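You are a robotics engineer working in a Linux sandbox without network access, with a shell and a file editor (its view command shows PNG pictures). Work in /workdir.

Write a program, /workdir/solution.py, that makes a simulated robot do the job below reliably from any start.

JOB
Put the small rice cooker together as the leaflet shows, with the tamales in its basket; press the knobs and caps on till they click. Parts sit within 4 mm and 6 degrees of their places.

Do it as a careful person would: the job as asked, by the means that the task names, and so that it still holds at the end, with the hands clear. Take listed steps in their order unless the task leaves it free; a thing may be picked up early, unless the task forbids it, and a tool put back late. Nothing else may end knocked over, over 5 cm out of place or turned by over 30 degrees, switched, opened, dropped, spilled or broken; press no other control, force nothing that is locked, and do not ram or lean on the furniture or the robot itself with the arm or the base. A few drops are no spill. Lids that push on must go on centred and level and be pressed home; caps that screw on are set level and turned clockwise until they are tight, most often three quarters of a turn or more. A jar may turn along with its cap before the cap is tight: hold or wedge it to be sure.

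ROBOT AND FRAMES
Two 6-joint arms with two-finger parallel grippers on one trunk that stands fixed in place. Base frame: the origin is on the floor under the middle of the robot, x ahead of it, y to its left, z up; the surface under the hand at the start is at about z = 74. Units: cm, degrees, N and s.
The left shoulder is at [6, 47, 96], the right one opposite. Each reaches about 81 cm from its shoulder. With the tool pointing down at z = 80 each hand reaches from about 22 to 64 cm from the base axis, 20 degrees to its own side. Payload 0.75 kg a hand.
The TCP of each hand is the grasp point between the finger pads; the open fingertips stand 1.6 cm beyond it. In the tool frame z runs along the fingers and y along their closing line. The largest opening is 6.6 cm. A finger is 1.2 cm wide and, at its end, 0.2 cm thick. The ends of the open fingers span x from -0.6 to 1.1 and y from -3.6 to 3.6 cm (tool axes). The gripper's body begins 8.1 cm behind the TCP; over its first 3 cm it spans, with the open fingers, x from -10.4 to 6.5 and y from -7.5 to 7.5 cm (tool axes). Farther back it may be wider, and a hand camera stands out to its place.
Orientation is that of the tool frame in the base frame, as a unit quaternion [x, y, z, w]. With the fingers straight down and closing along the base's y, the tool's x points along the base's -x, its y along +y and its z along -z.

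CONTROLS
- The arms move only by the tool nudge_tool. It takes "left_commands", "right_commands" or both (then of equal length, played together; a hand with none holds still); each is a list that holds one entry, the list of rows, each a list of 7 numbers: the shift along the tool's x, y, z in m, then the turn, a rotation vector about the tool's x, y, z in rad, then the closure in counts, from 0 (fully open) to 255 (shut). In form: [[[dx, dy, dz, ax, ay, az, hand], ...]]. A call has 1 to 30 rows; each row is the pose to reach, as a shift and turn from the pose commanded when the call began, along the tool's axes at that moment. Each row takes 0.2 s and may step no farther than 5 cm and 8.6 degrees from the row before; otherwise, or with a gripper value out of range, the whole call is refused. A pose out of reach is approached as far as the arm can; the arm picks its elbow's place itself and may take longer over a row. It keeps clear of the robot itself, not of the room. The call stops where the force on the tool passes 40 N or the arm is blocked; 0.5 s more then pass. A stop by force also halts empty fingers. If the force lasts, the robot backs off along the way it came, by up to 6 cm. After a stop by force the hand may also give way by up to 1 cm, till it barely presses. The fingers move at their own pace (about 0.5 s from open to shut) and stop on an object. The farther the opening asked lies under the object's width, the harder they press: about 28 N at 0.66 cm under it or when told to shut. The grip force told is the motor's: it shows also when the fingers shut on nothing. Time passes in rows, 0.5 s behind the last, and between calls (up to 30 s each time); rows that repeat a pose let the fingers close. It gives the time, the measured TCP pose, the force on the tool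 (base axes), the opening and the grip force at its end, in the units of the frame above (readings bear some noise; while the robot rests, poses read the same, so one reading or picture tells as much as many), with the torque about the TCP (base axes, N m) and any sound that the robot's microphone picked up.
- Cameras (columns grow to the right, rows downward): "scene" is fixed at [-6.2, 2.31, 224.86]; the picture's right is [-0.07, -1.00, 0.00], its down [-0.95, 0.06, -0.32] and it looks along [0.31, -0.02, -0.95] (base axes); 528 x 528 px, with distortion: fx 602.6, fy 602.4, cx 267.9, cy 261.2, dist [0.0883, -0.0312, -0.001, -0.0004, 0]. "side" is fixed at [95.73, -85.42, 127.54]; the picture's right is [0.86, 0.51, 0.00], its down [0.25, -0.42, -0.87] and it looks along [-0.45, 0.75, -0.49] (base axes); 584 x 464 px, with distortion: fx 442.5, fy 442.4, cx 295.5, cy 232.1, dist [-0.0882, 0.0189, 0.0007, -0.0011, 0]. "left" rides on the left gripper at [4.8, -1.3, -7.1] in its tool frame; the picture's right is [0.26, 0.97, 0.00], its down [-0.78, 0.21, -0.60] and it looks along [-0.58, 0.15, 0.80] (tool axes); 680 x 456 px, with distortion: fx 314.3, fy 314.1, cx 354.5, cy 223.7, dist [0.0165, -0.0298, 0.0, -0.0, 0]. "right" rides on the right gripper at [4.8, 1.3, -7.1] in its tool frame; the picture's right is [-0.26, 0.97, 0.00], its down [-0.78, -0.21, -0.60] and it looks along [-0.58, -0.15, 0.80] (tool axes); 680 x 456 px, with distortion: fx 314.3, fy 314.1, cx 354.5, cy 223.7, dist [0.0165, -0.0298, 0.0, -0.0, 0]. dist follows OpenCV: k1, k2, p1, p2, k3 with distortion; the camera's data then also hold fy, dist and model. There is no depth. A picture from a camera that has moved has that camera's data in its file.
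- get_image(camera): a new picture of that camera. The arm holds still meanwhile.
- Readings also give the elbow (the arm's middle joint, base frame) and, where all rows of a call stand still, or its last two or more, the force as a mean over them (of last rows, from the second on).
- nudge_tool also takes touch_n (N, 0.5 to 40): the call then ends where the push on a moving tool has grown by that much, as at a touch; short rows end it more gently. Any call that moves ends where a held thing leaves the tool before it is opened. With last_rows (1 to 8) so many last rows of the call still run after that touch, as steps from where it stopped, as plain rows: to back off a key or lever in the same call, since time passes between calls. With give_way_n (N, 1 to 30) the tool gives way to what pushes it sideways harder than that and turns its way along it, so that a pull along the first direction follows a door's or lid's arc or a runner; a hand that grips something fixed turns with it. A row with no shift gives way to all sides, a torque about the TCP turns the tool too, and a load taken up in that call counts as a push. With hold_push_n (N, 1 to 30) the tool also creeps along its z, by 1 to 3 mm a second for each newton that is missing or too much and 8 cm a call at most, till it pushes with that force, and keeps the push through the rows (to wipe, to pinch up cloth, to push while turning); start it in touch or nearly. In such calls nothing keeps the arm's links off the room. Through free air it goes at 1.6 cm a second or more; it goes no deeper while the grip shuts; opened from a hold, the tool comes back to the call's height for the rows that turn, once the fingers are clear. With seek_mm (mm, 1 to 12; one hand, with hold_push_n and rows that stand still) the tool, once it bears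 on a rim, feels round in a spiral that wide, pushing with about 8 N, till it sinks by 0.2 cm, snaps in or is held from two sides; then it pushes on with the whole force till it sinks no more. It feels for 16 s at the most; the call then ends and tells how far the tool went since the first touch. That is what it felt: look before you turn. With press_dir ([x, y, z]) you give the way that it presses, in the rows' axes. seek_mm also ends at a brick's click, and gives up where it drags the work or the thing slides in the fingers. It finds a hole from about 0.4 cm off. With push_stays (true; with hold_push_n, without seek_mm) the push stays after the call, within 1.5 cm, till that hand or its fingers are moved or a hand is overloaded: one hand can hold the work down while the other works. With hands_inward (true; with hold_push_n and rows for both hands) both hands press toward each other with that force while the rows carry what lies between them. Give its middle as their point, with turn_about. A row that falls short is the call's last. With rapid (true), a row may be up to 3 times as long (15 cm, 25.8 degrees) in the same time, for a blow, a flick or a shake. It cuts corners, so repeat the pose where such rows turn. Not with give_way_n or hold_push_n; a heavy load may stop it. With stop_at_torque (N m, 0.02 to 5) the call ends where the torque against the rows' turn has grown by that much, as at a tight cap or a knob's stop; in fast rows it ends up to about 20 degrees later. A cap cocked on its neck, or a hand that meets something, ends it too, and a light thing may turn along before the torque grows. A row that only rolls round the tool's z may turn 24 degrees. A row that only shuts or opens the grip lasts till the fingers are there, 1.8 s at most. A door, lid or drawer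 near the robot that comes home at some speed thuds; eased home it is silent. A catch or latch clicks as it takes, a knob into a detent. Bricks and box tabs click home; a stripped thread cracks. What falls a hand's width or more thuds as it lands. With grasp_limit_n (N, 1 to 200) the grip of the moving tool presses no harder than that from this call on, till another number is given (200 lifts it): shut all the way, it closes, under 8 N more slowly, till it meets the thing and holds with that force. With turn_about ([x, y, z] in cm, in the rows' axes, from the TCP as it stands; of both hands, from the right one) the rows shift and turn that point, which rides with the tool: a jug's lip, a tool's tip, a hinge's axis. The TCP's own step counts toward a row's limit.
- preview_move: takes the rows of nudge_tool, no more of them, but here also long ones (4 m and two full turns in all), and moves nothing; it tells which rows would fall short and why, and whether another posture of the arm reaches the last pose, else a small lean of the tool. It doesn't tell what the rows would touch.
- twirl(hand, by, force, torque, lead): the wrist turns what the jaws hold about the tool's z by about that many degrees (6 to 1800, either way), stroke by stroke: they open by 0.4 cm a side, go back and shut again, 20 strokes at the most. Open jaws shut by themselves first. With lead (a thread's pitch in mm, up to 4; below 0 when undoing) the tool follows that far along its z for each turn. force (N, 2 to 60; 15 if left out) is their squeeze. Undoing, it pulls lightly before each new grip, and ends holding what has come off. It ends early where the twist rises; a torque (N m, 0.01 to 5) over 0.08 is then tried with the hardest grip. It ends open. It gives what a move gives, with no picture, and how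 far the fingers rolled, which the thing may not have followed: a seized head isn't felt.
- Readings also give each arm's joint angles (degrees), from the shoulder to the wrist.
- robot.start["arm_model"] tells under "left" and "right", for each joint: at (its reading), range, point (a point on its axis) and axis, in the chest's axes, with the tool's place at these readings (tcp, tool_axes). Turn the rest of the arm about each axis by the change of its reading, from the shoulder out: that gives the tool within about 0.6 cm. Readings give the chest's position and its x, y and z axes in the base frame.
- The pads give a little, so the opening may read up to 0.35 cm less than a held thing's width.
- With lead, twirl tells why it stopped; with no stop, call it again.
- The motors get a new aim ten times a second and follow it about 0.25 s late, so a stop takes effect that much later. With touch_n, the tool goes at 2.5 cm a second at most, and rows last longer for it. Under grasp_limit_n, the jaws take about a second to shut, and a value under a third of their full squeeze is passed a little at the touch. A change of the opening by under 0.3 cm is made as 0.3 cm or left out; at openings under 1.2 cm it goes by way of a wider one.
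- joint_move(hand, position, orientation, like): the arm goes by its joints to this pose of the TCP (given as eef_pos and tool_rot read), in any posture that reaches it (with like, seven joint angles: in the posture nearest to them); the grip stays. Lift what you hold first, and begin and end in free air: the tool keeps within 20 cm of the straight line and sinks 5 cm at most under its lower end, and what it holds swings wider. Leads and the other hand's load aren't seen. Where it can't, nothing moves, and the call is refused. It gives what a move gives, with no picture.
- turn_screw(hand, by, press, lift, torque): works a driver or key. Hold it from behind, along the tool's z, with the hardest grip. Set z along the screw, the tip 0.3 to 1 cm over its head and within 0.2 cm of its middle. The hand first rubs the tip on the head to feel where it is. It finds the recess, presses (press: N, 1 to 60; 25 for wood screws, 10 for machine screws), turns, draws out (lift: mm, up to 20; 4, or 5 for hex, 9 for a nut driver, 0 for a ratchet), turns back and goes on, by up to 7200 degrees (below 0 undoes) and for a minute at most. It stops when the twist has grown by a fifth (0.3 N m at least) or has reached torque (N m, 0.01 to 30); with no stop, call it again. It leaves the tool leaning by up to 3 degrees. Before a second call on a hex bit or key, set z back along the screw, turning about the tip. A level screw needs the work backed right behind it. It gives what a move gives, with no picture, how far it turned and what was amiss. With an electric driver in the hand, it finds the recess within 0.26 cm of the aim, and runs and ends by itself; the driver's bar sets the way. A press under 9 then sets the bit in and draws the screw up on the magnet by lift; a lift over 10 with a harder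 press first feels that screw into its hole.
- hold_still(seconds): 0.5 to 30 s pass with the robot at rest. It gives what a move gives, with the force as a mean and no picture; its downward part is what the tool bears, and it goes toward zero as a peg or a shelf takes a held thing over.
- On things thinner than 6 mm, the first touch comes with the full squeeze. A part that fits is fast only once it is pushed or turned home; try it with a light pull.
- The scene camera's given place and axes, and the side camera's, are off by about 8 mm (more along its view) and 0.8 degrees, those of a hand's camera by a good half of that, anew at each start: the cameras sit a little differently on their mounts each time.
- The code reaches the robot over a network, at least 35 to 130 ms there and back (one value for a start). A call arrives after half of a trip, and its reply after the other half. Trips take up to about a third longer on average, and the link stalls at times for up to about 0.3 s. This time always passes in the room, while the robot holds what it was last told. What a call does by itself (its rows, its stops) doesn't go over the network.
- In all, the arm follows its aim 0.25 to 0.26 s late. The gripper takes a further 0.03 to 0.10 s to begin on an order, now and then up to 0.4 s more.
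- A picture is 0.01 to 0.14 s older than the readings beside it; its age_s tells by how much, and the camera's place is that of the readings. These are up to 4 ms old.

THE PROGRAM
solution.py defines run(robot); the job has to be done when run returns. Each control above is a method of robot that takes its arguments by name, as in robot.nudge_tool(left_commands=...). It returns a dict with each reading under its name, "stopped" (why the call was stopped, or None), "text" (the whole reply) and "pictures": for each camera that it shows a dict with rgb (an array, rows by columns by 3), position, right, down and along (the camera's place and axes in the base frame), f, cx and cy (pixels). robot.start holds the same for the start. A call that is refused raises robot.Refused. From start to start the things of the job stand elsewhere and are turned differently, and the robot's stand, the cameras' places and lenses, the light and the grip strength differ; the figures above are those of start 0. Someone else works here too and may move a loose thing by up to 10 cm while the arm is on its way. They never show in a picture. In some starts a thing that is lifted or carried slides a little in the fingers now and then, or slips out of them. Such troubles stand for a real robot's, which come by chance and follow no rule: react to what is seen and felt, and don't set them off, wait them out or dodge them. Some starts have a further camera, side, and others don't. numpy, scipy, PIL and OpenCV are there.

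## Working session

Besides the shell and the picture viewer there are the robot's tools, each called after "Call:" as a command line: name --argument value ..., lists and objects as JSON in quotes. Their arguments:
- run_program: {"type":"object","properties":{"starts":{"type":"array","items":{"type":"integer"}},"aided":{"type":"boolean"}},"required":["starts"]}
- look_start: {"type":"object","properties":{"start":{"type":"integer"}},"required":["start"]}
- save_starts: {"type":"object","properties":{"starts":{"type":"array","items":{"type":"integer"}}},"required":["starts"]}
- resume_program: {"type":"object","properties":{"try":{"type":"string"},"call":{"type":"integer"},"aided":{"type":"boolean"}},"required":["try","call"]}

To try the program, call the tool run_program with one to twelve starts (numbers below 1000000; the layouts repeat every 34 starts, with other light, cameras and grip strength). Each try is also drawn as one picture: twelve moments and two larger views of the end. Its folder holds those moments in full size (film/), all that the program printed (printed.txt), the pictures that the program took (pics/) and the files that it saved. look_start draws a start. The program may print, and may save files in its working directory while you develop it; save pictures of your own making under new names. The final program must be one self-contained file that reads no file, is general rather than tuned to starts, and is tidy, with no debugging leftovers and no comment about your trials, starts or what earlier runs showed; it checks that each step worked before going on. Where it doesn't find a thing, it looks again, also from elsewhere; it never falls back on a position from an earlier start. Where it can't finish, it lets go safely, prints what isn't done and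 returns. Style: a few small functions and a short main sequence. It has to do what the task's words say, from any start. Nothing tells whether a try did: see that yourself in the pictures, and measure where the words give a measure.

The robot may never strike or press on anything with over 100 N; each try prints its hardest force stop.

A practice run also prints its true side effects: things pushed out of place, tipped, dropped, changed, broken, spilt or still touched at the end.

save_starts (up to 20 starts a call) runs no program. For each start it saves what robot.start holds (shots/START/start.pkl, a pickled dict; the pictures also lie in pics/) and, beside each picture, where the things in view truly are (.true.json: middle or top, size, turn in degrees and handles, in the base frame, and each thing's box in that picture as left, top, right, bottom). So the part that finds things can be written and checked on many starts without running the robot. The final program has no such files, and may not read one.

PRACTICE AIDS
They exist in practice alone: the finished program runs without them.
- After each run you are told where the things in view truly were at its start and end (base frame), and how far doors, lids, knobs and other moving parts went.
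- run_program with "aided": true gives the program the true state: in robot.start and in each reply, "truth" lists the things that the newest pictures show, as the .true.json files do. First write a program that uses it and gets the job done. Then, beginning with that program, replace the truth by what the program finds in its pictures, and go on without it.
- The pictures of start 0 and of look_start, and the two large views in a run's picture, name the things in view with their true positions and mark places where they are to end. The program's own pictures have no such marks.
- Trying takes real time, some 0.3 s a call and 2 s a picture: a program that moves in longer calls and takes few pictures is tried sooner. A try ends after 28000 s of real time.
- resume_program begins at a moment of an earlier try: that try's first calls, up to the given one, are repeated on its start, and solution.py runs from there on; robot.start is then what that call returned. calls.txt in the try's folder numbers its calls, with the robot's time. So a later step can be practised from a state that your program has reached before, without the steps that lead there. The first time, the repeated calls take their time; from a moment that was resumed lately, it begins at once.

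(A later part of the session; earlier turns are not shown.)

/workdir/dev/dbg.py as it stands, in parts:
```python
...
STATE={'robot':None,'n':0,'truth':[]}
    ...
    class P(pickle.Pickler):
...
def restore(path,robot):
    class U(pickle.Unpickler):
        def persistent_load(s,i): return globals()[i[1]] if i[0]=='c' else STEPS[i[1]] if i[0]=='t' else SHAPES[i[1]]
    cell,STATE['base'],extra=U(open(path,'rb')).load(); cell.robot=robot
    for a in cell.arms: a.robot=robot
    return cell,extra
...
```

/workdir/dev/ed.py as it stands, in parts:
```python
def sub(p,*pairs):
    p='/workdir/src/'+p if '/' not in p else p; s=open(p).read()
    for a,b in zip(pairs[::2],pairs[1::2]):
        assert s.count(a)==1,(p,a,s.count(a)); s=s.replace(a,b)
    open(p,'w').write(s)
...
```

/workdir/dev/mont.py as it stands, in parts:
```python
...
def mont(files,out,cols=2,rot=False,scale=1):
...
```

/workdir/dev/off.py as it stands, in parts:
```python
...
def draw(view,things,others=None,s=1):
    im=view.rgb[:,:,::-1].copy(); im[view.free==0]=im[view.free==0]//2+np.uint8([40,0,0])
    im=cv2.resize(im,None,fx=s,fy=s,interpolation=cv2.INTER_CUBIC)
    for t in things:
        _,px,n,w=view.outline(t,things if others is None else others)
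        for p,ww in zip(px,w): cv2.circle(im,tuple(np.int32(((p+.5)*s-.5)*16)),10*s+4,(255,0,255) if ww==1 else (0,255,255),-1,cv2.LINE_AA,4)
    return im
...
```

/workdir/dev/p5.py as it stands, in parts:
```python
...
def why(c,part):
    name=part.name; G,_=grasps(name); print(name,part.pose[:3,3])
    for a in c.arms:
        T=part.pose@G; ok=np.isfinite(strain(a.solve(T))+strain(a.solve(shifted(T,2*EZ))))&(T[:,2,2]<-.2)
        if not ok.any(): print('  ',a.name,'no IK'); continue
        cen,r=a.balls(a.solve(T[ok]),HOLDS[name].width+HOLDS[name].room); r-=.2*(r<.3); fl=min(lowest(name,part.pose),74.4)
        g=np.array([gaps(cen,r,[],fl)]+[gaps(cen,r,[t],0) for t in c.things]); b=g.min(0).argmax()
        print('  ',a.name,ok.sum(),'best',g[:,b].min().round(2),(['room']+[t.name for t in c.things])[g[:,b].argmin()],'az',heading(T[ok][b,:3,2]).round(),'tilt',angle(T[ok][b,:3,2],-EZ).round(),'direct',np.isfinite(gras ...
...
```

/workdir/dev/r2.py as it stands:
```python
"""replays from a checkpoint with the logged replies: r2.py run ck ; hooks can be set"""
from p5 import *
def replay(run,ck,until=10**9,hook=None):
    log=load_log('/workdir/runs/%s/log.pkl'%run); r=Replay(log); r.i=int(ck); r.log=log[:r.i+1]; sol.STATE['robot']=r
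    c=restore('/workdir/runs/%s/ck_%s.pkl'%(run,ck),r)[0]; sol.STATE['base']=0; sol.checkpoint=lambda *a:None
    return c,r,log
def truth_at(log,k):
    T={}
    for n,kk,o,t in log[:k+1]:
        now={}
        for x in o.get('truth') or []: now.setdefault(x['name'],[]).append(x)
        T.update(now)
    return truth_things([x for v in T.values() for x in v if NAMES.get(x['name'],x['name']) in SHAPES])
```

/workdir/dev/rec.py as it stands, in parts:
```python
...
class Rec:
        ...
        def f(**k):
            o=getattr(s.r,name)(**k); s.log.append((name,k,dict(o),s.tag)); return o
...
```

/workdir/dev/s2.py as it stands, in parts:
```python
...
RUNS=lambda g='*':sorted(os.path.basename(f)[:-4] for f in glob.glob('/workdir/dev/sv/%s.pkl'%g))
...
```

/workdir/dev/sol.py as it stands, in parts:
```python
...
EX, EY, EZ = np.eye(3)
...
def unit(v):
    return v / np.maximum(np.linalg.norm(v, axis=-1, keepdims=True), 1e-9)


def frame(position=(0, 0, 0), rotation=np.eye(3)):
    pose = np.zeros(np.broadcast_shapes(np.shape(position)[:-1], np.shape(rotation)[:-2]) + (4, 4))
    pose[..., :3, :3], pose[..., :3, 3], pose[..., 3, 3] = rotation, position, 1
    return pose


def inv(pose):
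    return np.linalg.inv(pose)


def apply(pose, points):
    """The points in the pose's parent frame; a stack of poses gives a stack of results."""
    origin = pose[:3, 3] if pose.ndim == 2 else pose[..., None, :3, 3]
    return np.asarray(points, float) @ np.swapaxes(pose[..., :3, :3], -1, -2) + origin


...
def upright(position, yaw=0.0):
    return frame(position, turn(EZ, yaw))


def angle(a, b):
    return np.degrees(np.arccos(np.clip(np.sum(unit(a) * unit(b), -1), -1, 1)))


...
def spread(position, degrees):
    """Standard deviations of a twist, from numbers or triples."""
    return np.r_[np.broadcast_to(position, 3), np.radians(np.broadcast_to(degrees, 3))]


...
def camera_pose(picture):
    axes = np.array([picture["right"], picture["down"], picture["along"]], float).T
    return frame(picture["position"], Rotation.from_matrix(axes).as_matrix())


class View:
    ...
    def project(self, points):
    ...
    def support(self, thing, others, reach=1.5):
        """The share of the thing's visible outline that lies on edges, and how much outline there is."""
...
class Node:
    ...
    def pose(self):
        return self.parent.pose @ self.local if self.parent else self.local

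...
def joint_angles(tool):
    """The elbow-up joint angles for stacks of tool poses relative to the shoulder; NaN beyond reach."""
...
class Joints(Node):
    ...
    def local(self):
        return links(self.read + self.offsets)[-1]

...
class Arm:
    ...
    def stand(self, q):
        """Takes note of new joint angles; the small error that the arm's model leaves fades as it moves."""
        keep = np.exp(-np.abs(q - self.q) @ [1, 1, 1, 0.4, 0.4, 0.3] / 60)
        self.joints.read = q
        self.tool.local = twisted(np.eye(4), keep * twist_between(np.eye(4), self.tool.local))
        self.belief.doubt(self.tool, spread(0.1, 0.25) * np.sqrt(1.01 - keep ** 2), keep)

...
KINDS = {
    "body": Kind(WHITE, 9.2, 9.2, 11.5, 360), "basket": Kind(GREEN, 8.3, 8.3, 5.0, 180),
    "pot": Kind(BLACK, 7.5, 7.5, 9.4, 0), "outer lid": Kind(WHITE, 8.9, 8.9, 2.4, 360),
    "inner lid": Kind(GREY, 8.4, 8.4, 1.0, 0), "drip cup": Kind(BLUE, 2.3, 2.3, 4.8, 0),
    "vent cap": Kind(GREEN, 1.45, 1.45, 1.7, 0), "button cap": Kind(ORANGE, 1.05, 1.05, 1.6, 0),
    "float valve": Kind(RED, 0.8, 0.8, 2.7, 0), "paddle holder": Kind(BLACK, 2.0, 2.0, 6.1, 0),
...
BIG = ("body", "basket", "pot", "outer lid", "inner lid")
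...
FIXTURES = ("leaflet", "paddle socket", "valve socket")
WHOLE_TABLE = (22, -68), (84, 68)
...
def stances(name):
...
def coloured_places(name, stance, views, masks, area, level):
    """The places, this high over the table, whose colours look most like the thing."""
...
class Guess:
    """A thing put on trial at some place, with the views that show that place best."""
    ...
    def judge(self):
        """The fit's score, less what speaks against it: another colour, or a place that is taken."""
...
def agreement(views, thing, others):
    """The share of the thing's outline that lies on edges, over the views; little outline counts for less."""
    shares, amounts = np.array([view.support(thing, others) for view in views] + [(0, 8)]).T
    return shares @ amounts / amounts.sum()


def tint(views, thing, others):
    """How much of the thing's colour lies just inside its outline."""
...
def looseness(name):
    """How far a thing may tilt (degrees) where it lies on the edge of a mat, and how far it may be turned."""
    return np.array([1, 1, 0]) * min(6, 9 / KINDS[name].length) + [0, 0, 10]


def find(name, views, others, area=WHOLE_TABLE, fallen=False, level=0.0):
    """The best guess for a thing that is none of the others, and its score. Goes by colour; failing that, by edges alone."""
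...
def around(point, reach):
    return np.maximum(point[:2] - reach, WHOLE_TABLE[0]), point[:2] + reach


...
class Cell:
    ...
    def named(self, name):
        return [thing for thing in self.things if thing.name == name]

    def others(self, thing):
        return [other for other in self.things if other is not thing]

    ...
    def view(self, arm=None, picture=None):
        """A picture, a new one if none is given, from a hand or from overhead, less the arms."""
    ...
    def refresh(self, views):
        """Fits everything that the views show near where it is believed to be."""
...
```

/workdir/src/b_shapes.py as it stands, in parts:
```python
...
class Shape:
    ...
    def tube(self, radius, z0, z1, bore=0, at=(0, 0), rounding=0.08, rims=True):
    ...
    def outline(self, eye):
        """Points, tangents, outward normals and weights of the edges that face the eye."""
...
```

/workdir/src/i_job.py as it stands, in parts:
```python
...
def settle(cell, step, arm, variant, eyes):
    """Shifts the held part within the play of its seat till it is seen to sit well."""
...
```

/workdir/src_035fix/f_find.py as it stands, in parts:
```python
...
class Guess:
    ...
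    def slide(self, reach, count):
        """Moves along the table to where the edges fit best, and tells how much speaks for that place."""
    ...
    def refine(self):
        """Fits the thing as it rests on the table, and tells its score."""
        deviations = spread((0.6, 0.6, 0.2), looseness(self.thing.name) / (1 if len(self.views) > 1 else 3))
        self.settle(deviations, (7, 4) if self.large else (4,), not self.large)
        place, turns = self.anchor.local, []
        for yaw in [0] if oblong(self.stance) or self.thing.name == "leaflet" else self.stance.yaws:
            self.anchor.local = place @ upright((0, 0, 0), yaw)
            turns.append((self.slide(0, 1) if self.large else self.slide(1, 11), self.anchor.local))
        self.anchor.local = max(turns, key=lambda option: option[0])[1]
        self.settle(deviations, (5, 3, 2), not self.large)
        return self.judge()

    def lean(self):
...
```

```bash
cd /workdir; cat src/e_arm.py | sed -n 1,204p; cat dev/off.py; python dev/mont.py 3 1 0.7 runs/040_start343/pics/{530_left,536_left,538_left,542_left,544_left,546_left}.png
```

```text
# ---------------------------------------------------------------- arms

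UPPER_ARM, FOREARM, HAND = 30.59, 30.0, 20.0
JOINT_AXES = (EZ, EY, EY, EZ, EY, EZ)
JOINT_RANGE = np.array([[-170, -85, 12, -171, 12, -171], [170, 81, 162, 171, 124, 171]])
STIFFNESS = np.array([160, 240, 300, 55, 110, 50])  # N m per rad
WIDEST = 6.59
PAD = np.array([0.35, 0, 1.0])


def links(q):
    """The frames of the six joints and of the tool, relative to the shoulder, for stacks of joint angles."""
    frames = [np.eye(4)]
    for i, (axis, length) in enumerate(zip(JOINT_AXES, (0, 0, UPPER_ARM, FOREARM, 0, 0))):
        frames.append(frames[-1] @ frame(length * EZ, turn(axis, q[..., i])))
    return frames[1:] + [frames[-1] @ frame(HAND * EZ)]


def joint_angles(tool):
    """The elbow-up joint angles for stacks of tool poses relative to the shoulder; NaN beyond reach."""
    wrist = tool[..., :3, 3] - HAND * tool[..., :3, 2]
    span = np.linalg.norm(wrist, axis=-1)
    span = np.where((span < UPPER_ARM + FOREARM) & (span > 5), span, np.nan)
    lift = np.degrees(np.arccos((UPPER_ARM ** 2 + span ** 2 - FOREARM ** 2) / (2 * UPPER_ARM * span)))
    elbow = np.degrees(np.arccos((span ** 2 - UPPER_ARM ** 2 - FOREARM ** 2) / (2 * UPPER_ARM * FOREARM)))
    waist, shoulder = heading(wrist), angle(wrist, EZ) - lift
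    hand = turn(EY, -shoulder - elbow) @ turn(EZ, -waist) @ tool[..., :3, :3]
    return np.stack([waist, shoulder, elbow, heading(hand[..., 2]), angle(hand[..., 2], EZ),
                     heading(hand[..., 2, :] * [-1, 1, 1])], -1)


def pointing(azimuth, tilt, roll=0.0):
    """A tool rotation whose fingers lean from straight down toward the azimuth, the camera beneath them."""
    return turn(EZ, azimuth) @ turn(EY, np.subtract(180, tilt)) @ turn(EZ, roll)


def lead(q, drift):
    """How far the command has to lead each joint against its sag, and its friction in the way it drifts."""
    out = UPPER_ARM * np.sin(np.radians(q[1])) + FOREARM * np.sin(np.radians(q[1] + q[2]))
    sag = np.array([0, 0.044 * out - 0.7, 0.45, 0, 0.3, 0])
    friction = np.array([0.14, 0.023 * out, 0.35, 0.25, 0.25, 0.2])
    return friction * drift - sag


def hand_balls(opening, side):
    """Rows of x, y, z and radius that cover the hand in the tool frame, with some room round its bulky parts."""
    balls = [(5.5, -1.45 * side, -7.8, 1.75), (4.3, -side, -10.2, 2)] + [(0, 0, z, 3.8) for z in (-12.5, -15, -18)]
    balls += [(x, y, -9, 1.8) for x in (-0.7, 0.7) for y in np.linspace(-6.4, 6.4, 7)]
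    balls += [(x, y, z, 2.2) for x in (-9, -6.5) for y in (-1, 1) for z in (-11, -13)]
    for finger in (1, -1):
        balls += [(x, finger * (opening / 2 + 1.5), z, 1.25) for x in (-1.4, 1.4) for z in (-4.6, -6.6)]
        for up in (0.1, 0.7, 1.5, 2.4, 3.5, 4.8):
            radius = 0.1 + 0.167 * up
            balls += [(x, finger * (opening / 2 + 0.1 + 0.263 * up), 1.64 - up, radius + 0.04 * up)
                      for x in (radius - 0.12 - 0.355 * up, 0.88 + 0.204 * up - radius)]
    return np.array(balls)


class Joints(Node):
    """The way from shoulder to tool; its unknowns are the offsets of the joints' readings."""

    def __init__(self, parent):
        self.parent, self.read, self.offsets = parent, np.zeros(6), np.zeros(6)

    @property
    def local(self):
        return links(self.read + self.offsets)[-1]

    def motions(self):
        *joints, tool = links(self.read + self.offsets)
        axes = [joint[:3, :3] @ axis for joint, axis in zip(joints, JOINT_AXES)]
        return np.array([np.r_[np.cross(a, tool[:3, 3] - joint[:3, 3]), a] for joint, a in zip(joints, axes)]).T

    def correct(self, step):
        self.offsets = self.offsets + np.degrees(step)


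class Arm:
    """One arm with its hand and camera. Poses are true ones; joint angles are as the motors read them."""

    def __init__(self, robot, belief, name):
        self.robot, self.belief, self.name, self.side = robot, belief, name, 1 if name == "left" else -1
        self.shoulder = frame(np.add(robot.start["chest position"], (6, 47 * self.side, 0)))
        self.base = belief.doubt(Node(self.shoulder), spread(0.9, (0.25, 0.25, 0.01)))
        self.joints = belief.doubt(Joints(self.base), np.radians([1.2, 1.2, 1.5, 3, 3, 3]))
        self.tool = belief.doubt(Node(np.eye(4), self.joints), spread(0.1, 0.25))
        self.pinch = belief.doubt(Node(frame(PAD), self.tool), spread(0.1, 1))
        self.drift, self.bias, self.grip, self.reply = np.zeros(6), np.zeros(6), 0, robot.start
        self.partner, self.held, self.grasp, self.clicked, self.snags = None, None, None, False, 0
        self.joints.read = self.arrived = joint_angles(inv(self.shoulder) @ self.read_pose())
        mount = inv(self.read_pose()) @ camera_pose(robot.start["pictures"][name])
        self.camera = belief.doubt(Node(mount, self.tool), spread(0.5, 0.3))

    def reading(self, what):
        return self.reply[f"{self.name}_{what}"]

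    def read_pose(self):
        return frame(self.reading("eef_pos"), Rotation.from_quat(self.reading("tool_rot")).as_matrix())

    @property
    def q(self):
        return self.joints.read

    def stand(self, q):
        """Takes note of new joint angles; the small error that the arm's model leaves fades as it moves."""
        keep = np.exp(-np.abs(q - self.q) @ [1, 1, 1, 0.4, 0.4, 0.3] / 60)
        self.joints.read = q
        self.tool.local = twisted(np.eye(4), keep * twist_between(np.eye(4), self.tool.local))
        self.belief.doubt(self.tool, spread(0.1, 0.25) * np.sqrt(1.01 - keep ** 2), keep)

    def solve(self, poses):
        return joint_angles(inv(self.base.pose) @ poses @ inv(self.tool.local)) - self.joints.offsets

    def pose_at(self, q):
        return self.base.pose @ links(q + self.joints.offsets)[-1] @ self.tool.local

    def balls(self, q, opening):
        """Centres and radii of balls that cover the arm, for stacks of joint angles."""
        frames, hand = links(q + self.joints.offsets), hand_balls(opening, self.side)
        shoulder, elbow, wrist, tool = (self.base.pose @ frames[i] for i in (1, 2, 4, 6))
        steps = np.linspace(0, 1, 8)[:, None]
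        limbs = [a[..., None, :3, 3] * (1 - steps) + b[..., None, :3, 3] * steps for a, b in ((shoulder, elbow), (elbow, wrist))]
        return np.concatenate([apply(tool @ self.tool.local, hand[:, :3]), *limbs], -2), np.r_[hand[:, 3], [6] * 8, [4.5] * 8]

    def send(self, poses, **options):
        """One call through command poses that are given relative to the present command."""
        rows = [[*(pose[:3, 3] / 100), *Rotation.from_matrix(pose[:3, :3]).as_rotvec(), self.grip] for pose in poses]
        try:
            reply = self.robot.nudge_tool(**{f"{self.name}_commands": [np.array(rows, float).tolist()]}, **options)
        except self.robot.Refused as refusal:
            raise Trouble(f"the {self.name} arm refused: {refusal}") from refusal
        for arm in (self, self.partner):
            arm.reply = reply
            q = joint_angles(inv(arm.shoulder) @ arm.read_pose())
            if not np.isnan(q).any():
                arm.stand(q)
        self.arrived = self.q
        self.clicked |= any(sound in str(self.reply.get("heard")) for sound in ("snap", "click"))
        if self.reply.get("heard"):  # DBG
            note("heard", self.reply["heard"])  # DBG
        if self.reply["stopped"]:
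            self.drift, self.bias = np.zeros(6), np.zeros(6)
            raise Trouble(f"the {self.name} arm was stopped: {self.reply['stopped']}")

    def command(self, commands, pace):
        """Moves the command through these joint angles, the first being the present ones."""
        poses = links(evenly(np.array(commands), pace))[-1]
        for first in range(0, len(poses) - 1, 29):
            part = inv(poses[first]) @ poses[first + 1:first + 30]
            self.send([*part, part[-1]])

    def go(self, path, pace=1.0):
        """Goes through the joint angles of the path, leading each joint by its friction."""
        commands = [self.arrived + lead(self.arrived, self.drift)]
        for before, q in zip([self.q, *path], path):
            self.drift = np.clip(self.drift + (q - before) / 0.04, -1, 1)
            commands += [before + lead(before, self.drift), q + lead(q, self.drift)]
        self.command(commands, pace)

    def push(self, force):
        """Bends the soft joints so that the pads press straight down with this force on what bears them."""
        motions = self.joints.motions()
        lever = motions[:3] + np.cross(motions[3:].T, self.joints.local[:3, :3] @ PAD).T
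        before, self.bias = self.bias, np.degrees(-force * lever[2] / 100 / STIFFNESS)
        self.command([self.q + before, self.q + self.bias], 0.35)

    def line(self, goal):
        """The joint angles along a straight way to a pose."""
        start = self.tool.pose
        twist = twist_between(start, goal)
        count = int(np.linalg.norm(twist * [1, 1, 1, 15, 15, 15])) + 1
        path = self.solve(np.array([twisted(start, twist * (i + 1) / count) for i in range(count)]))
        if not np.all((path > JOINT_RANGE[0] - 4) & (path < JOINT_RANGE[1] + 3)):
            raise Trouble(f"the {self.name} arm cannot reach there")
        return path

    def move(self, goal, pace=0.35):
        self.go(self.line(goal), pace)

    def lag(self, goal):
        """From where the pads would be at the goal to where they are."""
        return apply(self.tool.pose, PAD) - apply(goal, PAD)

    def set_fingers(self, opening, **options):
        self.grip = float(np.clip(255 * (1 - opening / WIDEST), 0, 255))
        for _ in range(3):
            with contextlib.suppress(Trouble):
                return self.send([np.eye(4)] * 2, **options)

    @property
    def opening(self):
        return self.reading("opening")


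def evenly(path, pace):
    """Joint angles along the path, a row apart, with a soft start and end."""
    path = np.concatenate([np.linspace(a, b, 6, endpoint=False) for a, b in zip(path, path[1:])] + [path[-1:]])
    poses = links(path)[-1]
    shift = np.linalg.norm(np.diff(poses[:, :3, 3], axis=0), axis=1)
    swing = Rotation.from_matrix((inv(poses[:-1]) @ poses[1:])[:, :3, :3]).magnitude()
    way = np.r_[0, np.cumsum(np.maximum(shift / 4.0, np.degrees(swing) / 7.5) / pace + 1e-9)]
    speed = np.convolve(np.ones(int(way[-1]) + 1), np.ones(1 if way[-1] < 1 else 3))
    marks = np.r_[0, np.cumsum(speed)] / speed.sum() * way[-1]
    return np.stack([np.interp(marks, way, joint) for joint in path.T], 1)
"""offline helpers"""
from sol import *
from mont import mont
import glob,sys
NAMES={'small cooker body':'body','small inner pot':'pot','steamer basket':'basket','rice paddle':'paddle'}
def truth_things(tr):
    out=[]
    for t in tr:
        n=NAMES.get(t['name'],t['name']); R=turn(EZ,t['yaw']); p=np.array(t['centre'])-EZ*t['size'][2]/2
        if t['tilt']==0: p[2]=t['foot_top_z'][0]
        if n=='body': p=p+R@[.15,2.7,0]
        th=Thing(n,frame(p,R)); th.tilt=t['tilt']; th.raw=t; out.append(th)
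    return out
def all_truth(log):
    T={}
    for n,k,o,t in log:
        for x in o.get('truth') or []:
            if not any(y['name']==x['name'] and np.linalg.norm(np.subtract(x['centre'],y['centre']))<1 for y in T.values()): T[len(T)]=x
    return truth_things(T.values())
def draw(view,things,others=None,s=1):
    im=view.rgb[:,:,::-1].copy(); im[view.free==0]=im[view.free==0]//2+np.uint8([40,0,0])
    im=cv2.resize(im,None,fx=s,fy=s,interpolation=cv2.INTER_CUBIC)
    for t in things:
        _,px,n,w=view.outline(t,things if others is None else others)
        for p,ww in zip(px,w): cv2.circle(im,tuple(np.int32(((p+.5)*s-.5)*16)),10*s+4,(255,0,255) if ww==1 else (0,255,255),-1,cv2.LINE_AA,4)
    return im
class Stub:
    def __init__(s,log): s.start=log[0][2]
def shots(log,tags=('tour',)):
    out=[]
    for n,k,o,t in log:
        if n=='nudge_tool': last=o
        if n=='get_image' and t in tags:
            h=k['camera']; s=1 if h=='left' else -1
            q=joint_angles(inv(frame((6,47*s,96)))@frame(last[h+'_eef_pos'],Rotation.from_quat(last[h+'_tool_rot']).as_matrix()))
            out.append((h,q,last[h+'_opening'],o['pictures'][h]))
    return out
class Replay:
    def __init__(s,log): s.start=log[0][2]; s.all=log; s.i=0; s.log=log[:1]
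    def __getattr__(s,name):
        def f(**k):
            s.i+=1; assert s.all[s.i][0]==name,(s.i,name); s.log=s.all[:s.i+1]; return s.all[s.i][2]
        return f
def pictures(log):
    """index, hand, q, opening, picture, truth"""
    out=[]
    for i,(n,k,o,t) in enumerate(log):
        if n!='get_image': last=o
        elif k['camera']!='scene':
            h=k['camera']; s=1 if h=='left' else -1
            qs={g:joint_angles(inv(frame(np.add(log[0][2]['chest position'],(6,47*(1 if g=='left' else -1),0))))@frame(last[g+'_eef_pos'],Rotation.from_quat(last[g+'_tool_rot']).as_matrix())) for g in('left','right')}
            out.append((i,h,qs,last,o['pictures'][h],o.get('truth')))
    return out
def refcell(run):
    log=load_log('/workdir/runs/%s/log.pkl'%run); ref=Cell(Stub(log))
    for a,(o,b,c) in zip(ref.arms,pickle.load(open('/workdir/runs/%s/ref.pkl'%run,'rb'))):
        a.joints.offsets,a.base.local,a.camera.local=o,b,c
        for n in (a.joints,a.base,a.camera): ref.belief.doubt(n,np.ones(6)*1e-4)
    return ref,{p[0]:p for p in pictures(log)}
def refview(ref,p):
    i,h,qs,last,pic,tr=p
    for a in ref.arms: a.reply=last; a.stand(qs[a.name]); a.tool.local=np.eye(4); ref.belief.doubt(a.tool,spread(0.04,0.1))
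    ref.things=truth_things([x for x in tr if NAMES.get(x['name'],x['name']) in SHAPES])
    return ref.view(ref.arms[h=='right'],pic)
```

View /workdir/v/a.png

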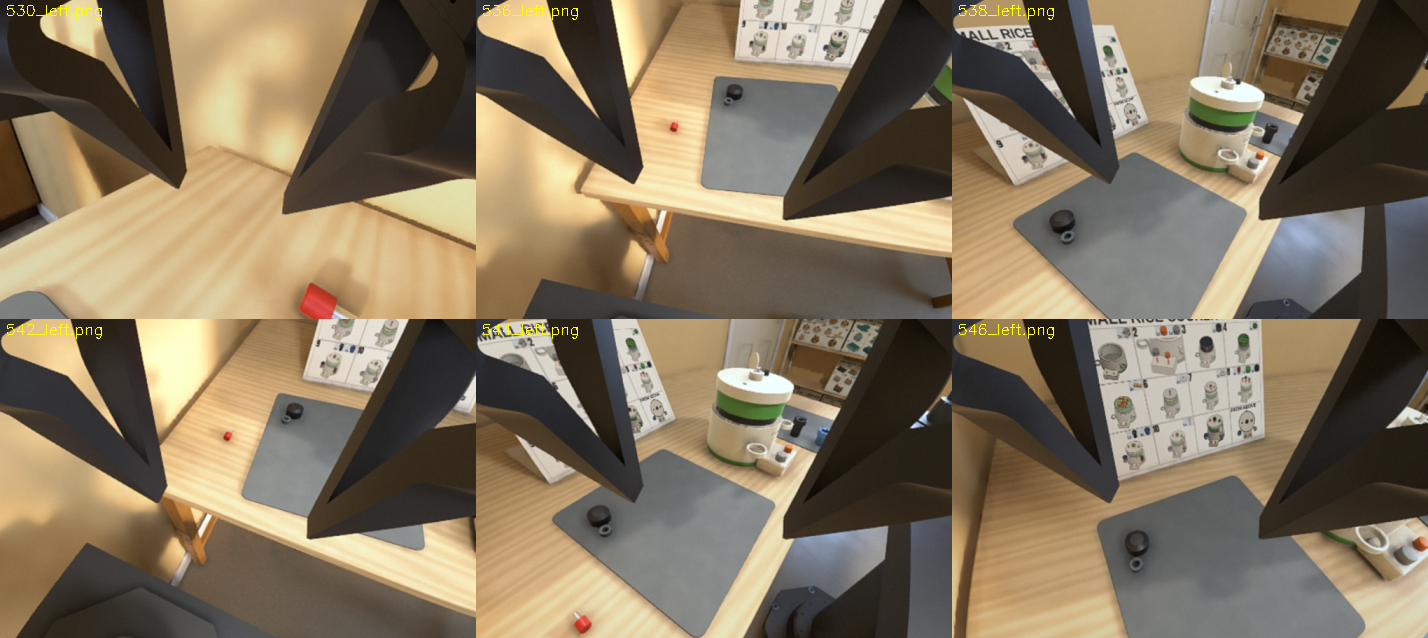

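```bash
cd /workdir; python build.py -m rec.py dbg.py; cd dev; cat > t3.py <<'E'
from p5 import *
import json,time,resource
np.set_printoptions(precision=2,suppress=True,linewidth=200)
R='/workdir/runs/040_start343/'
def pic(n):
    d=json.load(open(R+'pics/%s.json'%n)); d['rgb']=cv2.imread(R+'pics/%s.png'%n)[:,:,::-1].copy(); return d
class RR: log=[0]
sol.STATE['robot']=RR
def load():
    c=restore(R+'ck_497.pkl',RR)[0]
    return c
def getview(c,n):
    p=pic(n); h=n.split('_')[1]; a=c.arms[h=='right']; s=a.side
    z=unit(np.array([-0.58,0.15*s,0.80])); 
    st=json.load(open('/workdir/start0/pics/000_%s.json'%h))
    import pickle
    S=pickle.load(open(glob.glob('/workdir/shots/*/start.pkl')[0],'rb'))
    mount=inv(frame(S[h+'_eef_pos'],Rotation.from_quat(S[h+'_tool_rot']).as_matrix()))@camera_pose(S['pictures'][h])
    a.stand(joint_angles(inv(a.shoulder)@camera_pose(p)@inv(mount))); a.reply[h+'_opening']=6.59
    v=c.view(a,p); c.refresh([v]); return v
if __name__=='__main__':
    c=load(); valve=c.named('float valve')[0]; print(valve.pose, valve.failures); why(c,valve)
    names=['536_left','538_left','542_left','544_left','546_left','548_left','550_left','553_left','556_right']
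    V=[getview(c,n) for n in names]; known=c.others(valve)
    for sel,area in ((V[:2],around(valve.pose[:3,3],14)),(V[2:4],around(valve.pose[:3,3],14)),(V[2:6],around(valve.pose[:3,3],14)),(V[2:],WHOLE_TABLE)):
        t=time.time(); f,s=find('float valve',sel,known,area); print(len(sel),round(s,2),f.pose[:3,3],f.pose[:3,2],'%.1fs'%(time.time()-t),resource.getrusage(0).ru_maxrss//1000,'MB')
    c.things=known+[valve]
    ims=[]
    for v in (V[0],V[2],V[3]):
        px=v.project(f.pose[:3,3]).astype(int); im=draw(v,[f],None,6); ims.append(im[max(0,px[1]*6-150):px[1]*6+150,max(0,px[0]*6-150):px[0]*6+150])
    mont(ims,'/workdir/v/a.png',3,True)
E
OMP_NUM_THREADS=1 python t3.py; grep -n "float valve" -A4 ../src/b_shapes.py
```

```text
[[-0.01  0.    1.   45.77]
 [ 1.    0.    0.01 55.11]
 [-0.    1.   -0.   74.99]
 [ 0.    0.    0.    1.  ]] [Move(cost=np.float64(0.19572720053716344), arm=<sol.Arm object at 0x7f29ee4afcb0>, grasp=array([[ 0.31, -0.94, -0.14,  0.04],
       [-0.85, -0.34,  0.4 , -0.1 ],
       [-0.42,  0.  , -0.91,  3.4 ],
       [ 0.  ,  0.  ,  0.  ,  1.  ]]), target=array([[-0.85,  0.52, -0.01, 55.  ],
       [-0.52, -0.85, -0.  ,  8.59],
       [-0.01,  0.  ,  1.  , 92.19],
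       [ 0.  ,  0.  ,  0.  ,  1.  ]]), final=True)]
float valve [45.77 55.11 74.99]
   left 585 best 0.03 room az 92.0 tilt 10.0 direct 0
   right no IK
2 0.4 [45.74 55.09 75.01] [ 1.    0.01 -0.01] 0.2s 189 MB
2 0.38 [47.46 55.11 74.13] [-0.07  0.03  1.  ] 0.7s 189 MB
4 0.38 [47.46 55.11 74.13] [-0.07  0.03  1.  ] 0.8s 189 MB
7 0.38 [47.46 55.11 74.12] [-0.07  0.03  1.  ] 5.2s 193 MB
185:    "float valve": Shape().tube(0.79, 1.22, 2.7).tube(0.4, 0, 1.22, rounding=0.04),
186-    "lid knob": Shape().tube(1.9, 0, 1.79).rim(1.05, 2.2, 1, 1, 0.02),
187-    "vent cap": Shape().tube(1.45, 0, 1.7, rounding=0.12),
188-    "timer knob": Shape().tube(1.35, 0, 1.8, rounding=0.12),
189-    "button cap": Shape().tube(1.05, 0, 1.6, rounding=0.12),
```

View /workdir/v/a.png

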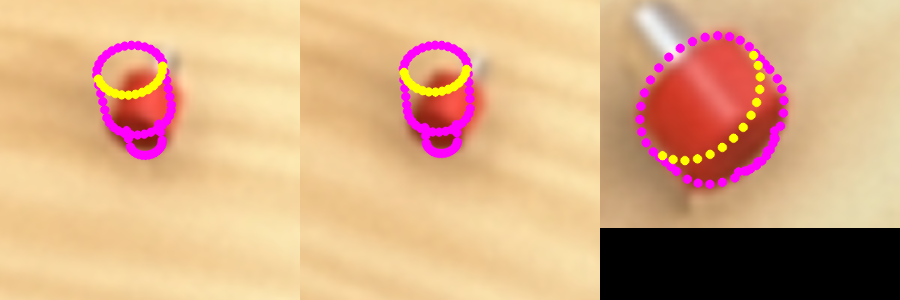

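```bash
cd /workdir; cp -r src src_040; cat dev/ed.py | head -20; cd dev; cat > e1.py <<'E'
from ed import *
sub('f_find.py','''self.slide(0, 1) if self.large else self.slide(1, 11), self.anchor.local))''','''self.slide(0, 1) if self.large else self.slide(1, 11) if standing else self.slide(2, 21), self.anchor.local))''',
'''        place, turns = self.anchor.local, []
''','''        place, turns, standing = self.anchor.local, [], self.stance.odds == 1
''')
E
python e1.py; cd ..; python build.py -m rec.py dbg.py; cd dev; OMP_NUM_THREADS=1 python t3.py | tail -4
```

```text
def sub(p,*pairs):
    p='/workdir/src/'+p if '/' not in p else p; s=open(p).read()
    for a,b in zip(pairs[::2],pairs[1::2]):
        assert s.count(a)==1,(p,a,s.count(a)); s=s.replace(a,b)
    open(p,'w').write(s)
def between(p,a,b,new):
    """replaces from the start of a up to the start of b"""
    p='/workdir/src/'+p if '/' not in p else p; s=open(p).read(); i=s.index(a); j=s.index(b,i) if b else len(s)
    open(p,'w').write(s[:i]+new+s[j:])
2 0.4 [45.74 55.09 75.01] [ 1.    0.01 -0.01] 0.2s 185 MB
2 0.38 [47.46 55.11 74.13] [-0.07  0.03  1.  ] 0.7s 186 MB
4 0.38 [47.46 55.11 74.13] [-0.07  0.03  1.  ] 0.8s 189 MB
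7 0.38 [47.46 55.11 74.12] [-0.07  0.03  1.  ] 5.1s 193 MB
```

View /workdir/v/a.png

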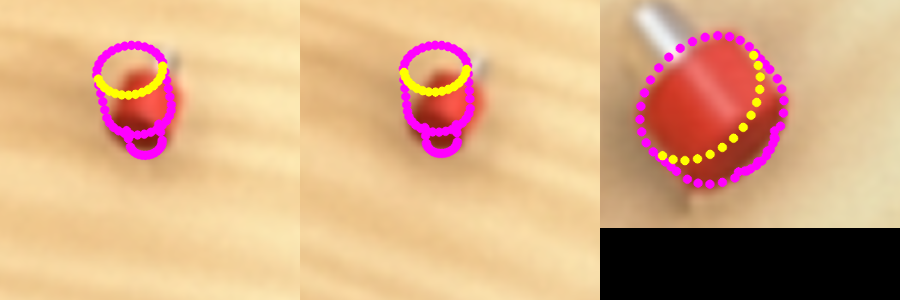

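```bash
cd /workdir/dev; cat > t4.py <<'E'
from t3 import *
c=load(); valve=c.named('float valve')[0]
names=['530_left','536_left','538_left','542_left','544_left']
V=[getview(c,n) for n in names]; known=c.others(valve)
st=stances('float valve')[1]
best=None
for yaw in range(90,271,15):
  for x in (47.5,48,48.5,49):
    g=Guess('float valve',st,upright((x,55.1,74.2),yaw),V[3:],known)
    g.settle(spread((.6,.6,.2),(6,6,10)),(5,3,2)); s=g.judge()
    if best is None or s>best[0]: best=(s,g)
s,g=best; f=g.thing; print(s,f.pose[:3,3],f.pose[:3,2],[v.support(f,known) for v in V],agreement(g.views,f,known),tint(g.views,f,known))
ims=[]
for v,k in ((V[0],3),(V[3],12),(V[4],8)):
    px=v.project(apply(f.pose,1.4*EZ)).astype(int); im=draw(v,[],None,k)
    _,p,n,w=v.outline(f,[])
    for q in p: cv2.circle(im,tuple(np.int32((q+.5)*k-.5)),2,(255,0,255),-1)
    ims.append(im[max(0,px[1]*k-220):px[1]*k+220,max(0,px[0]*k-220):px[0]*k+220])
mont(ims,'/workdir/v/a.png',3,True)
E
OMP_NUM_THREADS=1 python t4.py; grep -h "valve" /workdir/shots/0/pics/*scene.true.json | head -3; python - <<'E'
import json,glob
for f in glob.glob('/workdir/shots/0/**/*scene*.true.json',recursive=True)[:1]:
    d=json.load(open(f)); 
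    for x in (d if isinstance(d,list) else d.get('things',[])):
        if 'valve' in x['name']: print(x)
E
```

```text
0.4393810215727211 [49.78 55.18 74.9 ] [-1.   -0.   -0.01] [(np.float64(0.16386545624027093), np.float64(47.5)), (np.float64(0.5648863895456476), np.float64(64.5)), (0.0, 0.0), (np.float64(0.5523422068513865), np.float64(64.5)), (np.float64(0.4846397497183959), np.float64(65.0))] 0.4882011350808012 0.47922102
{"time_s": 0.0, "things": [{"name": "small cooker body", "centre": [49.1, -0.1, 79.7], "size": [23.1, 24.6, 11.5], "yaw": -90.0, "tilt": 0, "foot_top_z": [74.0, 85.5], "box": [214, 184, 306, 289]}, {"name": "small inner pot", "centre": [55.4, 22.0, 79.1], "size": [15.1, 15.1, 9.4], "yaw": -90.0, "tilt": 0, "foot_top_z": [74.4, 83.8], "box": [138, 187, 203, 247]}, {"name": "steamer basket", "centre": [60.3, -22.9, 76.9], "size": [16.8, 16.8, 5.0], "yaw": 95.0, "tilt": 0, "foot_top_z": [74.4, 79.4], "box": [308, 162, 373, 225]}, {"name": "tamale", "centre": [30.8, 21.5, 75.5], "size": [8.0, 2.8, 2.3], "yaw": -170.0, "tilt": 6, "foot_top_z": [73.9, 77.1], "box": [171, 301, 188, 333]}, {"name": "tamale", "centre": [53.5, 47.7, 75.4], "size": [8.0, 2.8, 2.3], "yaw": 60.0, "tilt": 3, "foot_top_z": [74.0, 76.8], "box": [61, 232, 92, 251]}, {"name": "tamale", "centre": [42.1, 26.2, 75.5], "size": [8.0, 2.8, 2.3], "yaw": -180.0, "tilt": 0, "foot_top_z": [74.4, 76.7], "box": [153, 260, 166, 291]}, {"name": "inner lid", "centre": [36.1, -39.0, 77.0], "size": [16.8, 16.8, 5.2], "yaw": 38.0, "tilt": 0, "foot_top_z": [74.4, 79.6], "box": [380, 247, 447, 309]}, {"name": "outer lid", "centre": [35.6, 39.6, 76.3], "size": [17.9, 17.9, 4.0], "yaw": 6.0, "tilt": 2, "foot_top_z": [73.9, 78.8], "box": [74, 275, 143, 341]}, {"name": "float valve", "centre": [64.6, 36.8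, 75.3], "size": [1.6, 1.6, 2.7], "yaw": -113.0, "tilt": 0, "foot_top_z": [74.0, 76.7], "box": [114, 195, 121, 204]}, {"name": "drip cup", "centre": [31.8, -23.0, 76.8], "size": [4.6, 4.6, 4.8], "yaw": 86.0, "tilt": 0, "foot_top_z": [74.4, 79.2], "box": [345, 285, 365, 306]}, {"name": "paddle holder", "centre": [41.5, -22.2, 77.4], "size": [4.0, 4.0, 6.1], "yaw": -91.0, "tilt": 0, "foot_top_z": [74.4, 80.5]}, {"name": "rice paddle", "centre": [62.3, -42.9, 82.9], "size": [5.2, 1.8, 17.0], "yaw": -174.0, "tilt": 0, "foot_top_z": [74.4, 91.4], "box": [408, 151, 429, 188]}, {"name": "lid knob", "centre": [52.7, 37.7, 75.5], "size": [3.8, 3.8, 2.2], "yaw": -125.0, "tilt": 0, "foot_top_z": [74.4, 76.6], "box": [106, 234, 122, 249]}, {"name": "vent cap", "centre": [57.2, -55.6, 74.8], "size": [2.9, 2.9, 1.7], "yaw": 123.0, "tilt": 0, "foot_top_z": [74.0, 75.7], "box": [456, 192, 469, 203]}, {"name": "timer knob", "centre": [32.4, 4.5, 74.9], "size": [2.7, 2.7, 1.8], "yaw": 115.0, "tilt": 0, "foot_top_z": [74.0, 75.8], "box": [241, 300, 252, 311]}, {"name": "button cap", "centre": [60.4, 32.3, 75.2], "size": [2.1, 2.1, 1.6], "yaw": -88.0, "tilt": 0, "foot_top_z": [74.4, 76.0], "box": [130, 208, 139, 218]}]}
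{'name': 'float valve', 'centre': [64.6, 36.8, 75.3], 'size': [1.6, 1.6, 2.7], 'yaw': -113.0, 'tilt': 0, 'foot_top_z': [74.0, 76.7], 'box': [114, 195, 121, 204]}
```

View /workdir/v/a.png

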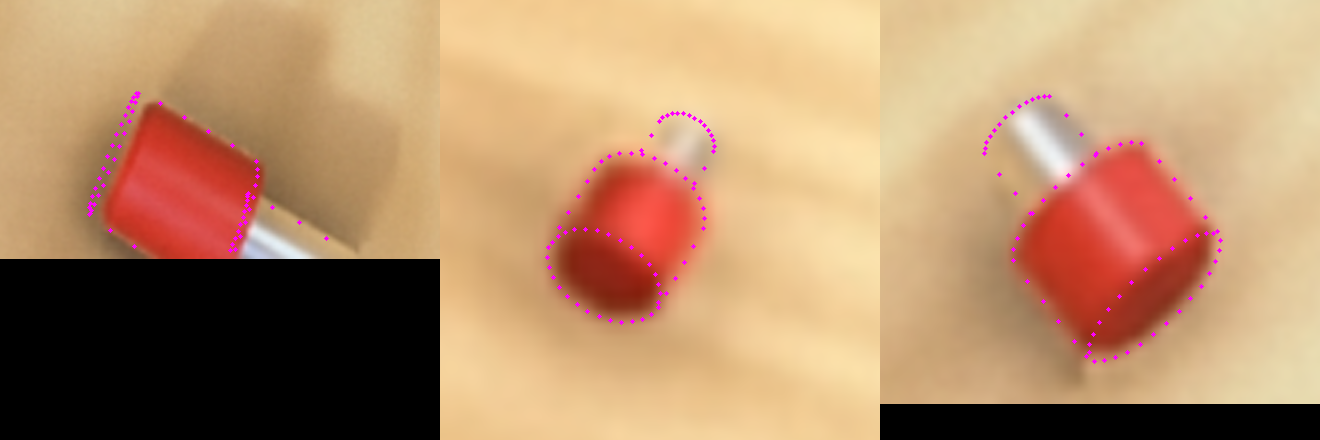

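```bash
cd /workdir/dev; python - <<'E'
from ed import *
sub('b_shapes.py','.tube(0.4, 0, 1.22, rounding=0.04)','.tube(0.27, 0, 1.22, rounding=0.04)')
E
cd ..; python build.py -m rec.py dbg.py; cd dev; cat > t5.py <<'E'
from t3 import *
c=load(); valve=c.named('float valve')[0]
names=['536_left','538_left','542_left','544_left']
V=[getview(c,n) for n in names]; known=c.others(valve)
st=stances('float valve')[1]; area=around(valve.pose[:3,3],14)
for views in (V[:2],V[2:]):
    masks=[v.free for v in views]
    for place in coloured_places('float valve',st,views,masks,area,0):
        g=Guess('float valve',st,place,views,known); print('place',place[:3,3],g.anchor.local[:3,3],g.score)
        dev=spread((0.6,0.6,0.2),looseness('float valve')/(1 if len(g.views)>1 else 3)); g.settle(dev,(4,)); P=g.anchor.local; print(P[:3,3],angle(P[:3,2],EZ),len(g.views))
        for yaw in st.yaws[::2]:
            g.anchor.local=P@upright((0,0,0),yaw); s=g.slide(2,21); p=g.anchor.local[:3,3].copy(); g.settle(dev,(5,3,2)); print(yaw,round(s,1),p,'->',round(g.judge(),2),g.thing.pose[:3,3],g.thing.pose[:3,2])
E
OMP_NUM_THREADS=1 python t5.py; OMP_NUM_THREADS=1 python t4.py
```

```text
place [47.27 55.15 74.2 ] [47.06 55.15 74.2 ] 8.852605255324413
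[47.14 55.11 74.2 ] 0.050367273999354485 1
0 8.9 [47.14 55.11 74.2 ] -> 0.35 [45.72 55.12 74.99] [1. 0. 0.]
30 4.0 [47.14 54.91 74.2 ] -> 0.18 [45.94 53.95 74.99] [0.87 0.5  0.  ]
60 5.1 [47.34 55.71 74.2 ] -> 0.29 [46.69 54.61 75.02] [ 0.49  0.87 -0.  ]
90 4.1 [46.94 55.71 74.2 ] -> 0.29 [46.91 54.42 75.01] [-0.01  1.   -0.  ]
120 1.4 [48.14 54.71 74.2 ] -> 0.22 [48.84 53.46 75.  ] [-0.5   0.86  0.01]
150 3.6 [48.14 54.71 74.2 ] -> 0.26 [49.45 54.22 75.03] [-0.87  0.49 -0.  ]
180 8.1 [48.14 55.11 74.2 ] -> 0.46 [49.65 55.11 75.01] [-1.  0. -0.]
210 3.3 [48.14 55.51 74.2 ] -> 0.24 [49.45 55.93 75.01] [-0.87 -0.5  -0.  ]
240 2.0 [47.94 55.71 74.2 ] -> 0.18 [48.6  56.98 75.  ] [-0.5  -0.87  0.  ]
270 4.3 [47.74 55.71 74.2 ] -> 0.29 [47.84 57.1  75.01] [ 0.01 -1.   -0.01]
300 1.0 [48.54 54.31 74.2 ] -> 0.15 [48.22 55.64 75.04] [ 0.5  -0.87  0.  ]
330 3.4 [47.14 55.31 74.2 ] -> 0.2 [46.04 56.18 75.02] [ 0.87 -0.49 -0.  ]
place [47.62 55.15 74.2 ] [47.2  55.15 74.2 ] 13.637704668002348
[47.22 55.16 74.14] 3.509955701364317 2
0 14.3 [47.22 55.16 74.14] -> 0.34 [46.03 55.14 75.11] [ 0.99  0.03 -0.16]
30 3.5 [47.22 54.96 74.14] -> 0.11 [46.21 53.42 74.95] [ 0.77  0.64 -0.05]
60 2.5 [47.42 55.76 74.14] -> 0.23 [46.84 54.56 74.94] [ 0.37  0.93 -0.03]
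90 7.7 [47.62 54.56 74.14] -> 0.33 [47.77 53.18 74.89] [-0.01  1.   -0.03]
120 1.1 [47.82 55.56 74.14] -> 0.2 [48.61 54.51 74.82] [-0.54  0.84  0.07]
150 2.3 [48.22 54.96 74.14] -> 0.42 [49.79 54.9  74.88] [-0.99  0.14  0.  ]
180 11.4 [48.22 55.16 74.14] -> 0.46 [49.81 55.23 74.85] [-1.   -0.02  0.01]
210 3.3 [48.22 55.56 74.14] -> 0.33 [49.73 55.64 74.83] [-0.97 -0.24  0.04]
240 2.4 [48.02 55.76 74.14] -> 0.28 [48.2  57.14 74.9 ] [-0.19 -0.98  0.01]
270 9.0 [47.82 55.76 74.14] -> 0.35 [47.91 57.18 75.01] [ 0.03 -1.   -0.04]
300 0.2 [48.62 54.36 74.14] -> 0.07 [48.45 55.63 75.02] [ 0.52 -0.85 -0.03]
330 5.4 [47.22 55.36 74.14] -> 0.27 [46.06 55.85 75.01] [ 0.93 -0.35 -0.08]
0.45676836710127094 [49.8  55.23 74.92] [-1.   -0.02 -0.02] [(np.float64(0.12979433162571397), np.float64(50.0)), (np.float64(0.5552005916883641), np.float64(64.5)), (0.0, 0.0), (np.float64(0.5356559222894638), np.float64(64.5)), (np.float64(0.5420653707268613), np.float64(65.0))] 0.5075204078903011 0.47679377
```

```bash
cd /workdir/dev; python - <<'E'
from ed import *
sub('f_find.py','''        self.anchor.local = max(turns, key=lambda option: option[0])[1]
        self.settle(deviations, (5, 3, 2), not self.large)
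        return self.judge()
''','''        for _, self.anchor.local in sorted(turns, key=lambda option: -option[0])[:1 if standing else 4]:
            self.settle(deviations, (5, 3, 2), not self.large)
            fits.append((self.judge(), self.anchor.local))
        score, self.anchor.local = max(fits, key=lambda option: option[0])
        return score
''','''        place, turns, standing = self.anchor.local, [], self.stance.odds == 1
''','''        place, turns, fits, standing = self.anchor.local, [], [], self.stance.odds == 1
''')
E
cd ..; python build.py -m rec.py dbg.py; cd dev; OMP_NUM_THREADS=1 python t3.py | tail -4; cat s3.py s2.py; ls cache* 2>/dev/null | head
```

```text
2 0.46 [49.65 55.11 75.01] [-1.  0. -0.] 0.3s 189 MB
2 0.46 [49.8  55.23 74.84] [-1.   -0.02  0.02] 0.4s 189 MB
4 0.46 [49.8  55.23 74.84] [-1.   -0.02  0.02] 0.5s 189 MB
7 0.46 [49.81 55.23 74.84] [-1.   -0.02  0.01] 0.7s 192 MB
"""features of true and false finds over the cached surveys"""
from s2 import *
def feats(views,t,others):
    mid=t.pose[:3,3]+EZ; vs=sorted((v for v in views if v.shows(v.project(mid))),key=lambda v:np.linalg.norm(v.pose[:3,3]-mid)/v.focal[0])[:5]
    A=[]
    for v in vs:
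        pts,px,n,w=v.outline(t,others); k=w==1
        if k.sum()>3:
            d=np.maximum(0.3*v.focal[0]/np.linalg.norm(pts[k]-v.pose[:3,3],axis=1),2.5)[:,None]; col=KINDS[t.name].colour
            L=[np.exp(-.5*np.square((sample(v.colours,px[k]+s*d*n[k])-col[0])/col[1]).sum(-1)) for s in(-1,1)]
            A.append(np.c_[L[0],L[1]])
    A=np.vstack(A) if A else np.zeros((1,2))
    return [agreement(vs,t,others),A[:,0].mean(),A[:,1].mean(),max([agreement([v],t,others) for v in vs],default=0),len(A)]
def one(run):
    views,things,T=load(run); out=[]
    off=[t for t in things if t.name=='body'][0].pose[:3,3]-[t for t in T if t.name=='body'][0].pose[:3,3]
    def rec(name,t,s):
        c=apply(t.pose,EZ*KINDS[name].height/2); e=min([np.linalg.norm(c-off-x.raw['centre']-(turn(EZ,x.raw['yaw'])@[.15,2.7,0])*(name=='body')) for x in T if x.name==name],default=0)
        out.append((run,name,e,s,*feats(views,t,things),t.pose[2,2],*c))
    for t in things: rec(t.name,t,0)
    t,s=find('leaflet',views,things,((64,-36),(86,50)),True); things.append(t)
    for name in (*KINDS,'tamale','tamale'):
        if name not in BIG and name!='leaflet':
            t,s=find(name,views,things)
            if t: rec(name,t,s)
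            if s>.25: things.append(t)
    for name in KINDS:
        if name not in FIXTURES:
            t,s=find(name,views,things)
            if t: rec(name,t,s); out[-1]=(run,name,99,*out[-1][3:])
    return out
if __name__=='__main__':
    k=int(sys.argv[1]); R=[]
    for run in RUNS()[k::2]: R+=one(run)
    pickle.dump(R,open('/tmp/feat%d.pkl'%k,'wb'))
"""replays surveys and caches the calibrated views: s2.py runglob"""
from r2 import *
import os
class Done(Exception): pass
def cache(run):
    out='/workdir/dev/sv/%s.pkl'%run
    if os.path.exists(out): return
    log=load_log('/workdir/runs/%s/log.pkl'%run); r=Replay(log); sol.STATE['robot']=r; sol.note=lambda *a:None
    c=Cell(r); D=c.discover; got={}
    def disc(name,views,*a,**k):
        if name=='leaflet': got['v']=views; raise Done
        return D(name,views,*a,**k)
    c.discover=disc
    try: c.survey()
    except Done: pass
    V=[(cv2.imencode('.png',v.rgb)[1],cv2.imencode('.png',v.free)[1],v.pose,v.focal,v.centre,v.dist) for v in got['v']]
    T=[]
    for n,k,o,t in log[:r.i+1]:
        for x in o.get('truth') or []:
            if not any(y['name']==x['name'] and np.linalg.norm(np.subtract(x['centre'],y['centre']))<1 for y in T): T.append(x)
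    pickle.dump((V,[(t.name,t.pose) for t in c.things],T),open(out,'wb')); print(run,r.i,len(T),flush=True)
def load(run):
    V,B,T=pickle.load(open('/workdir/dev/sv/%s.pkl'%run,'rb')); views=[]
    for rgb,free,pose,f,cc,dist in V:
        v=View(dict(rgb=cv2.imdecode(rgb,1),f=f[0],fy=f[1],cx=cc[0],cy=cc[1],dist=dist),Node(pose)); v.free=cv2.imdecode(free,0); views.append(v)
    return views,[Thing(n,p) for n,p in B],truth_things([x for x in T if NAMES.get(x['name'],x['name']) in SHAPES])
RUNS=lambda g='*':sorted(os.path.basename(f)[:-4] for f in glob.glob('/workdir/dev/sv/%s.pkl'%g))
if __name__=='__main__':
    os.makedirs('/workdir/dev/sv',exist_ok=True)
    for g in sys.argv[1:]:
        for d in sorted(glob.glob('/workdir/runs/'+g)):
            try: cache(os.path.basename(d))
            except Exception as e: print(d,'failed',repr(e))
```

```bash
cd /workdir/dev; ls sv | wc -l; cat > t6.py <<'E'
from s2 import *
import time
k=int(sys.argv[1]); S=sol.stances; R=[]
for run in RUNS()[k::2][:14]:
    views,things,T=load(run); off=[t for t in things if t.name=='body'][0].pose[:3,3]-[t for t in T if t.name=='body'][0].pose[:3,3]
    t,s=find('leaflet',views[:1],things,((64,-36),(86,50))); things.append(t); line=run
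    for name in KINDS:
        if name in (*BIG,*FIXTURES,'tamale'): continue
        t,s=find(name,views,things)
        sol.stances=lambda n:S(n)[1:]; ap=sol.all_places; sol.all_places=lambda *a:[]
        l,sl=find(name,views,things); sol.stances=S; sol.all_places=ap
        c=apply(t.pose,EZ*KINDS[name].height/2); x=[x for x in T if x.name==name]
        e=np.linalg.norm(c-off-x[0].raw['centre']) if x else 0
        bad=x and (e>0.8 or (t.pose[2,2]>.7)!=(x[0].tilt<45))
        if bad or (t.pose[2,2]>.7 and sl>s-0.1): line+=' | %s%s %.2f lying %.2f e%.1f'%('BAD '*bool(bad),name,s,sl,e)
        things.append(t)
    print(line,flush=True)
E
time (OMP_NUM_THREADS=1 python t6.py 0 > /tmp/a0 & OMP_NUM_THREADS=1 python t6.py 1 > /tmp/a1; wait); cat /tmp/a0 /tmp/a1
```

```text
23
012_start0
012_start18
012_start8
013_start11
013_start19
013_start23
013_start30
013_start5 | BAD button cap 0.61 lying 0.41 e0.8
014_start39
014_start52
014_start55
012_start1
012_start5 | BAD button cap 0.61 lying 0.40 e0.9
012_start9
013_start18
013_start21
013_start29
013_start33
013_start9
014_start43
014_start53
014_start57
real	4m17.391s
user	8m22.648s
sys	0m1.342s
```

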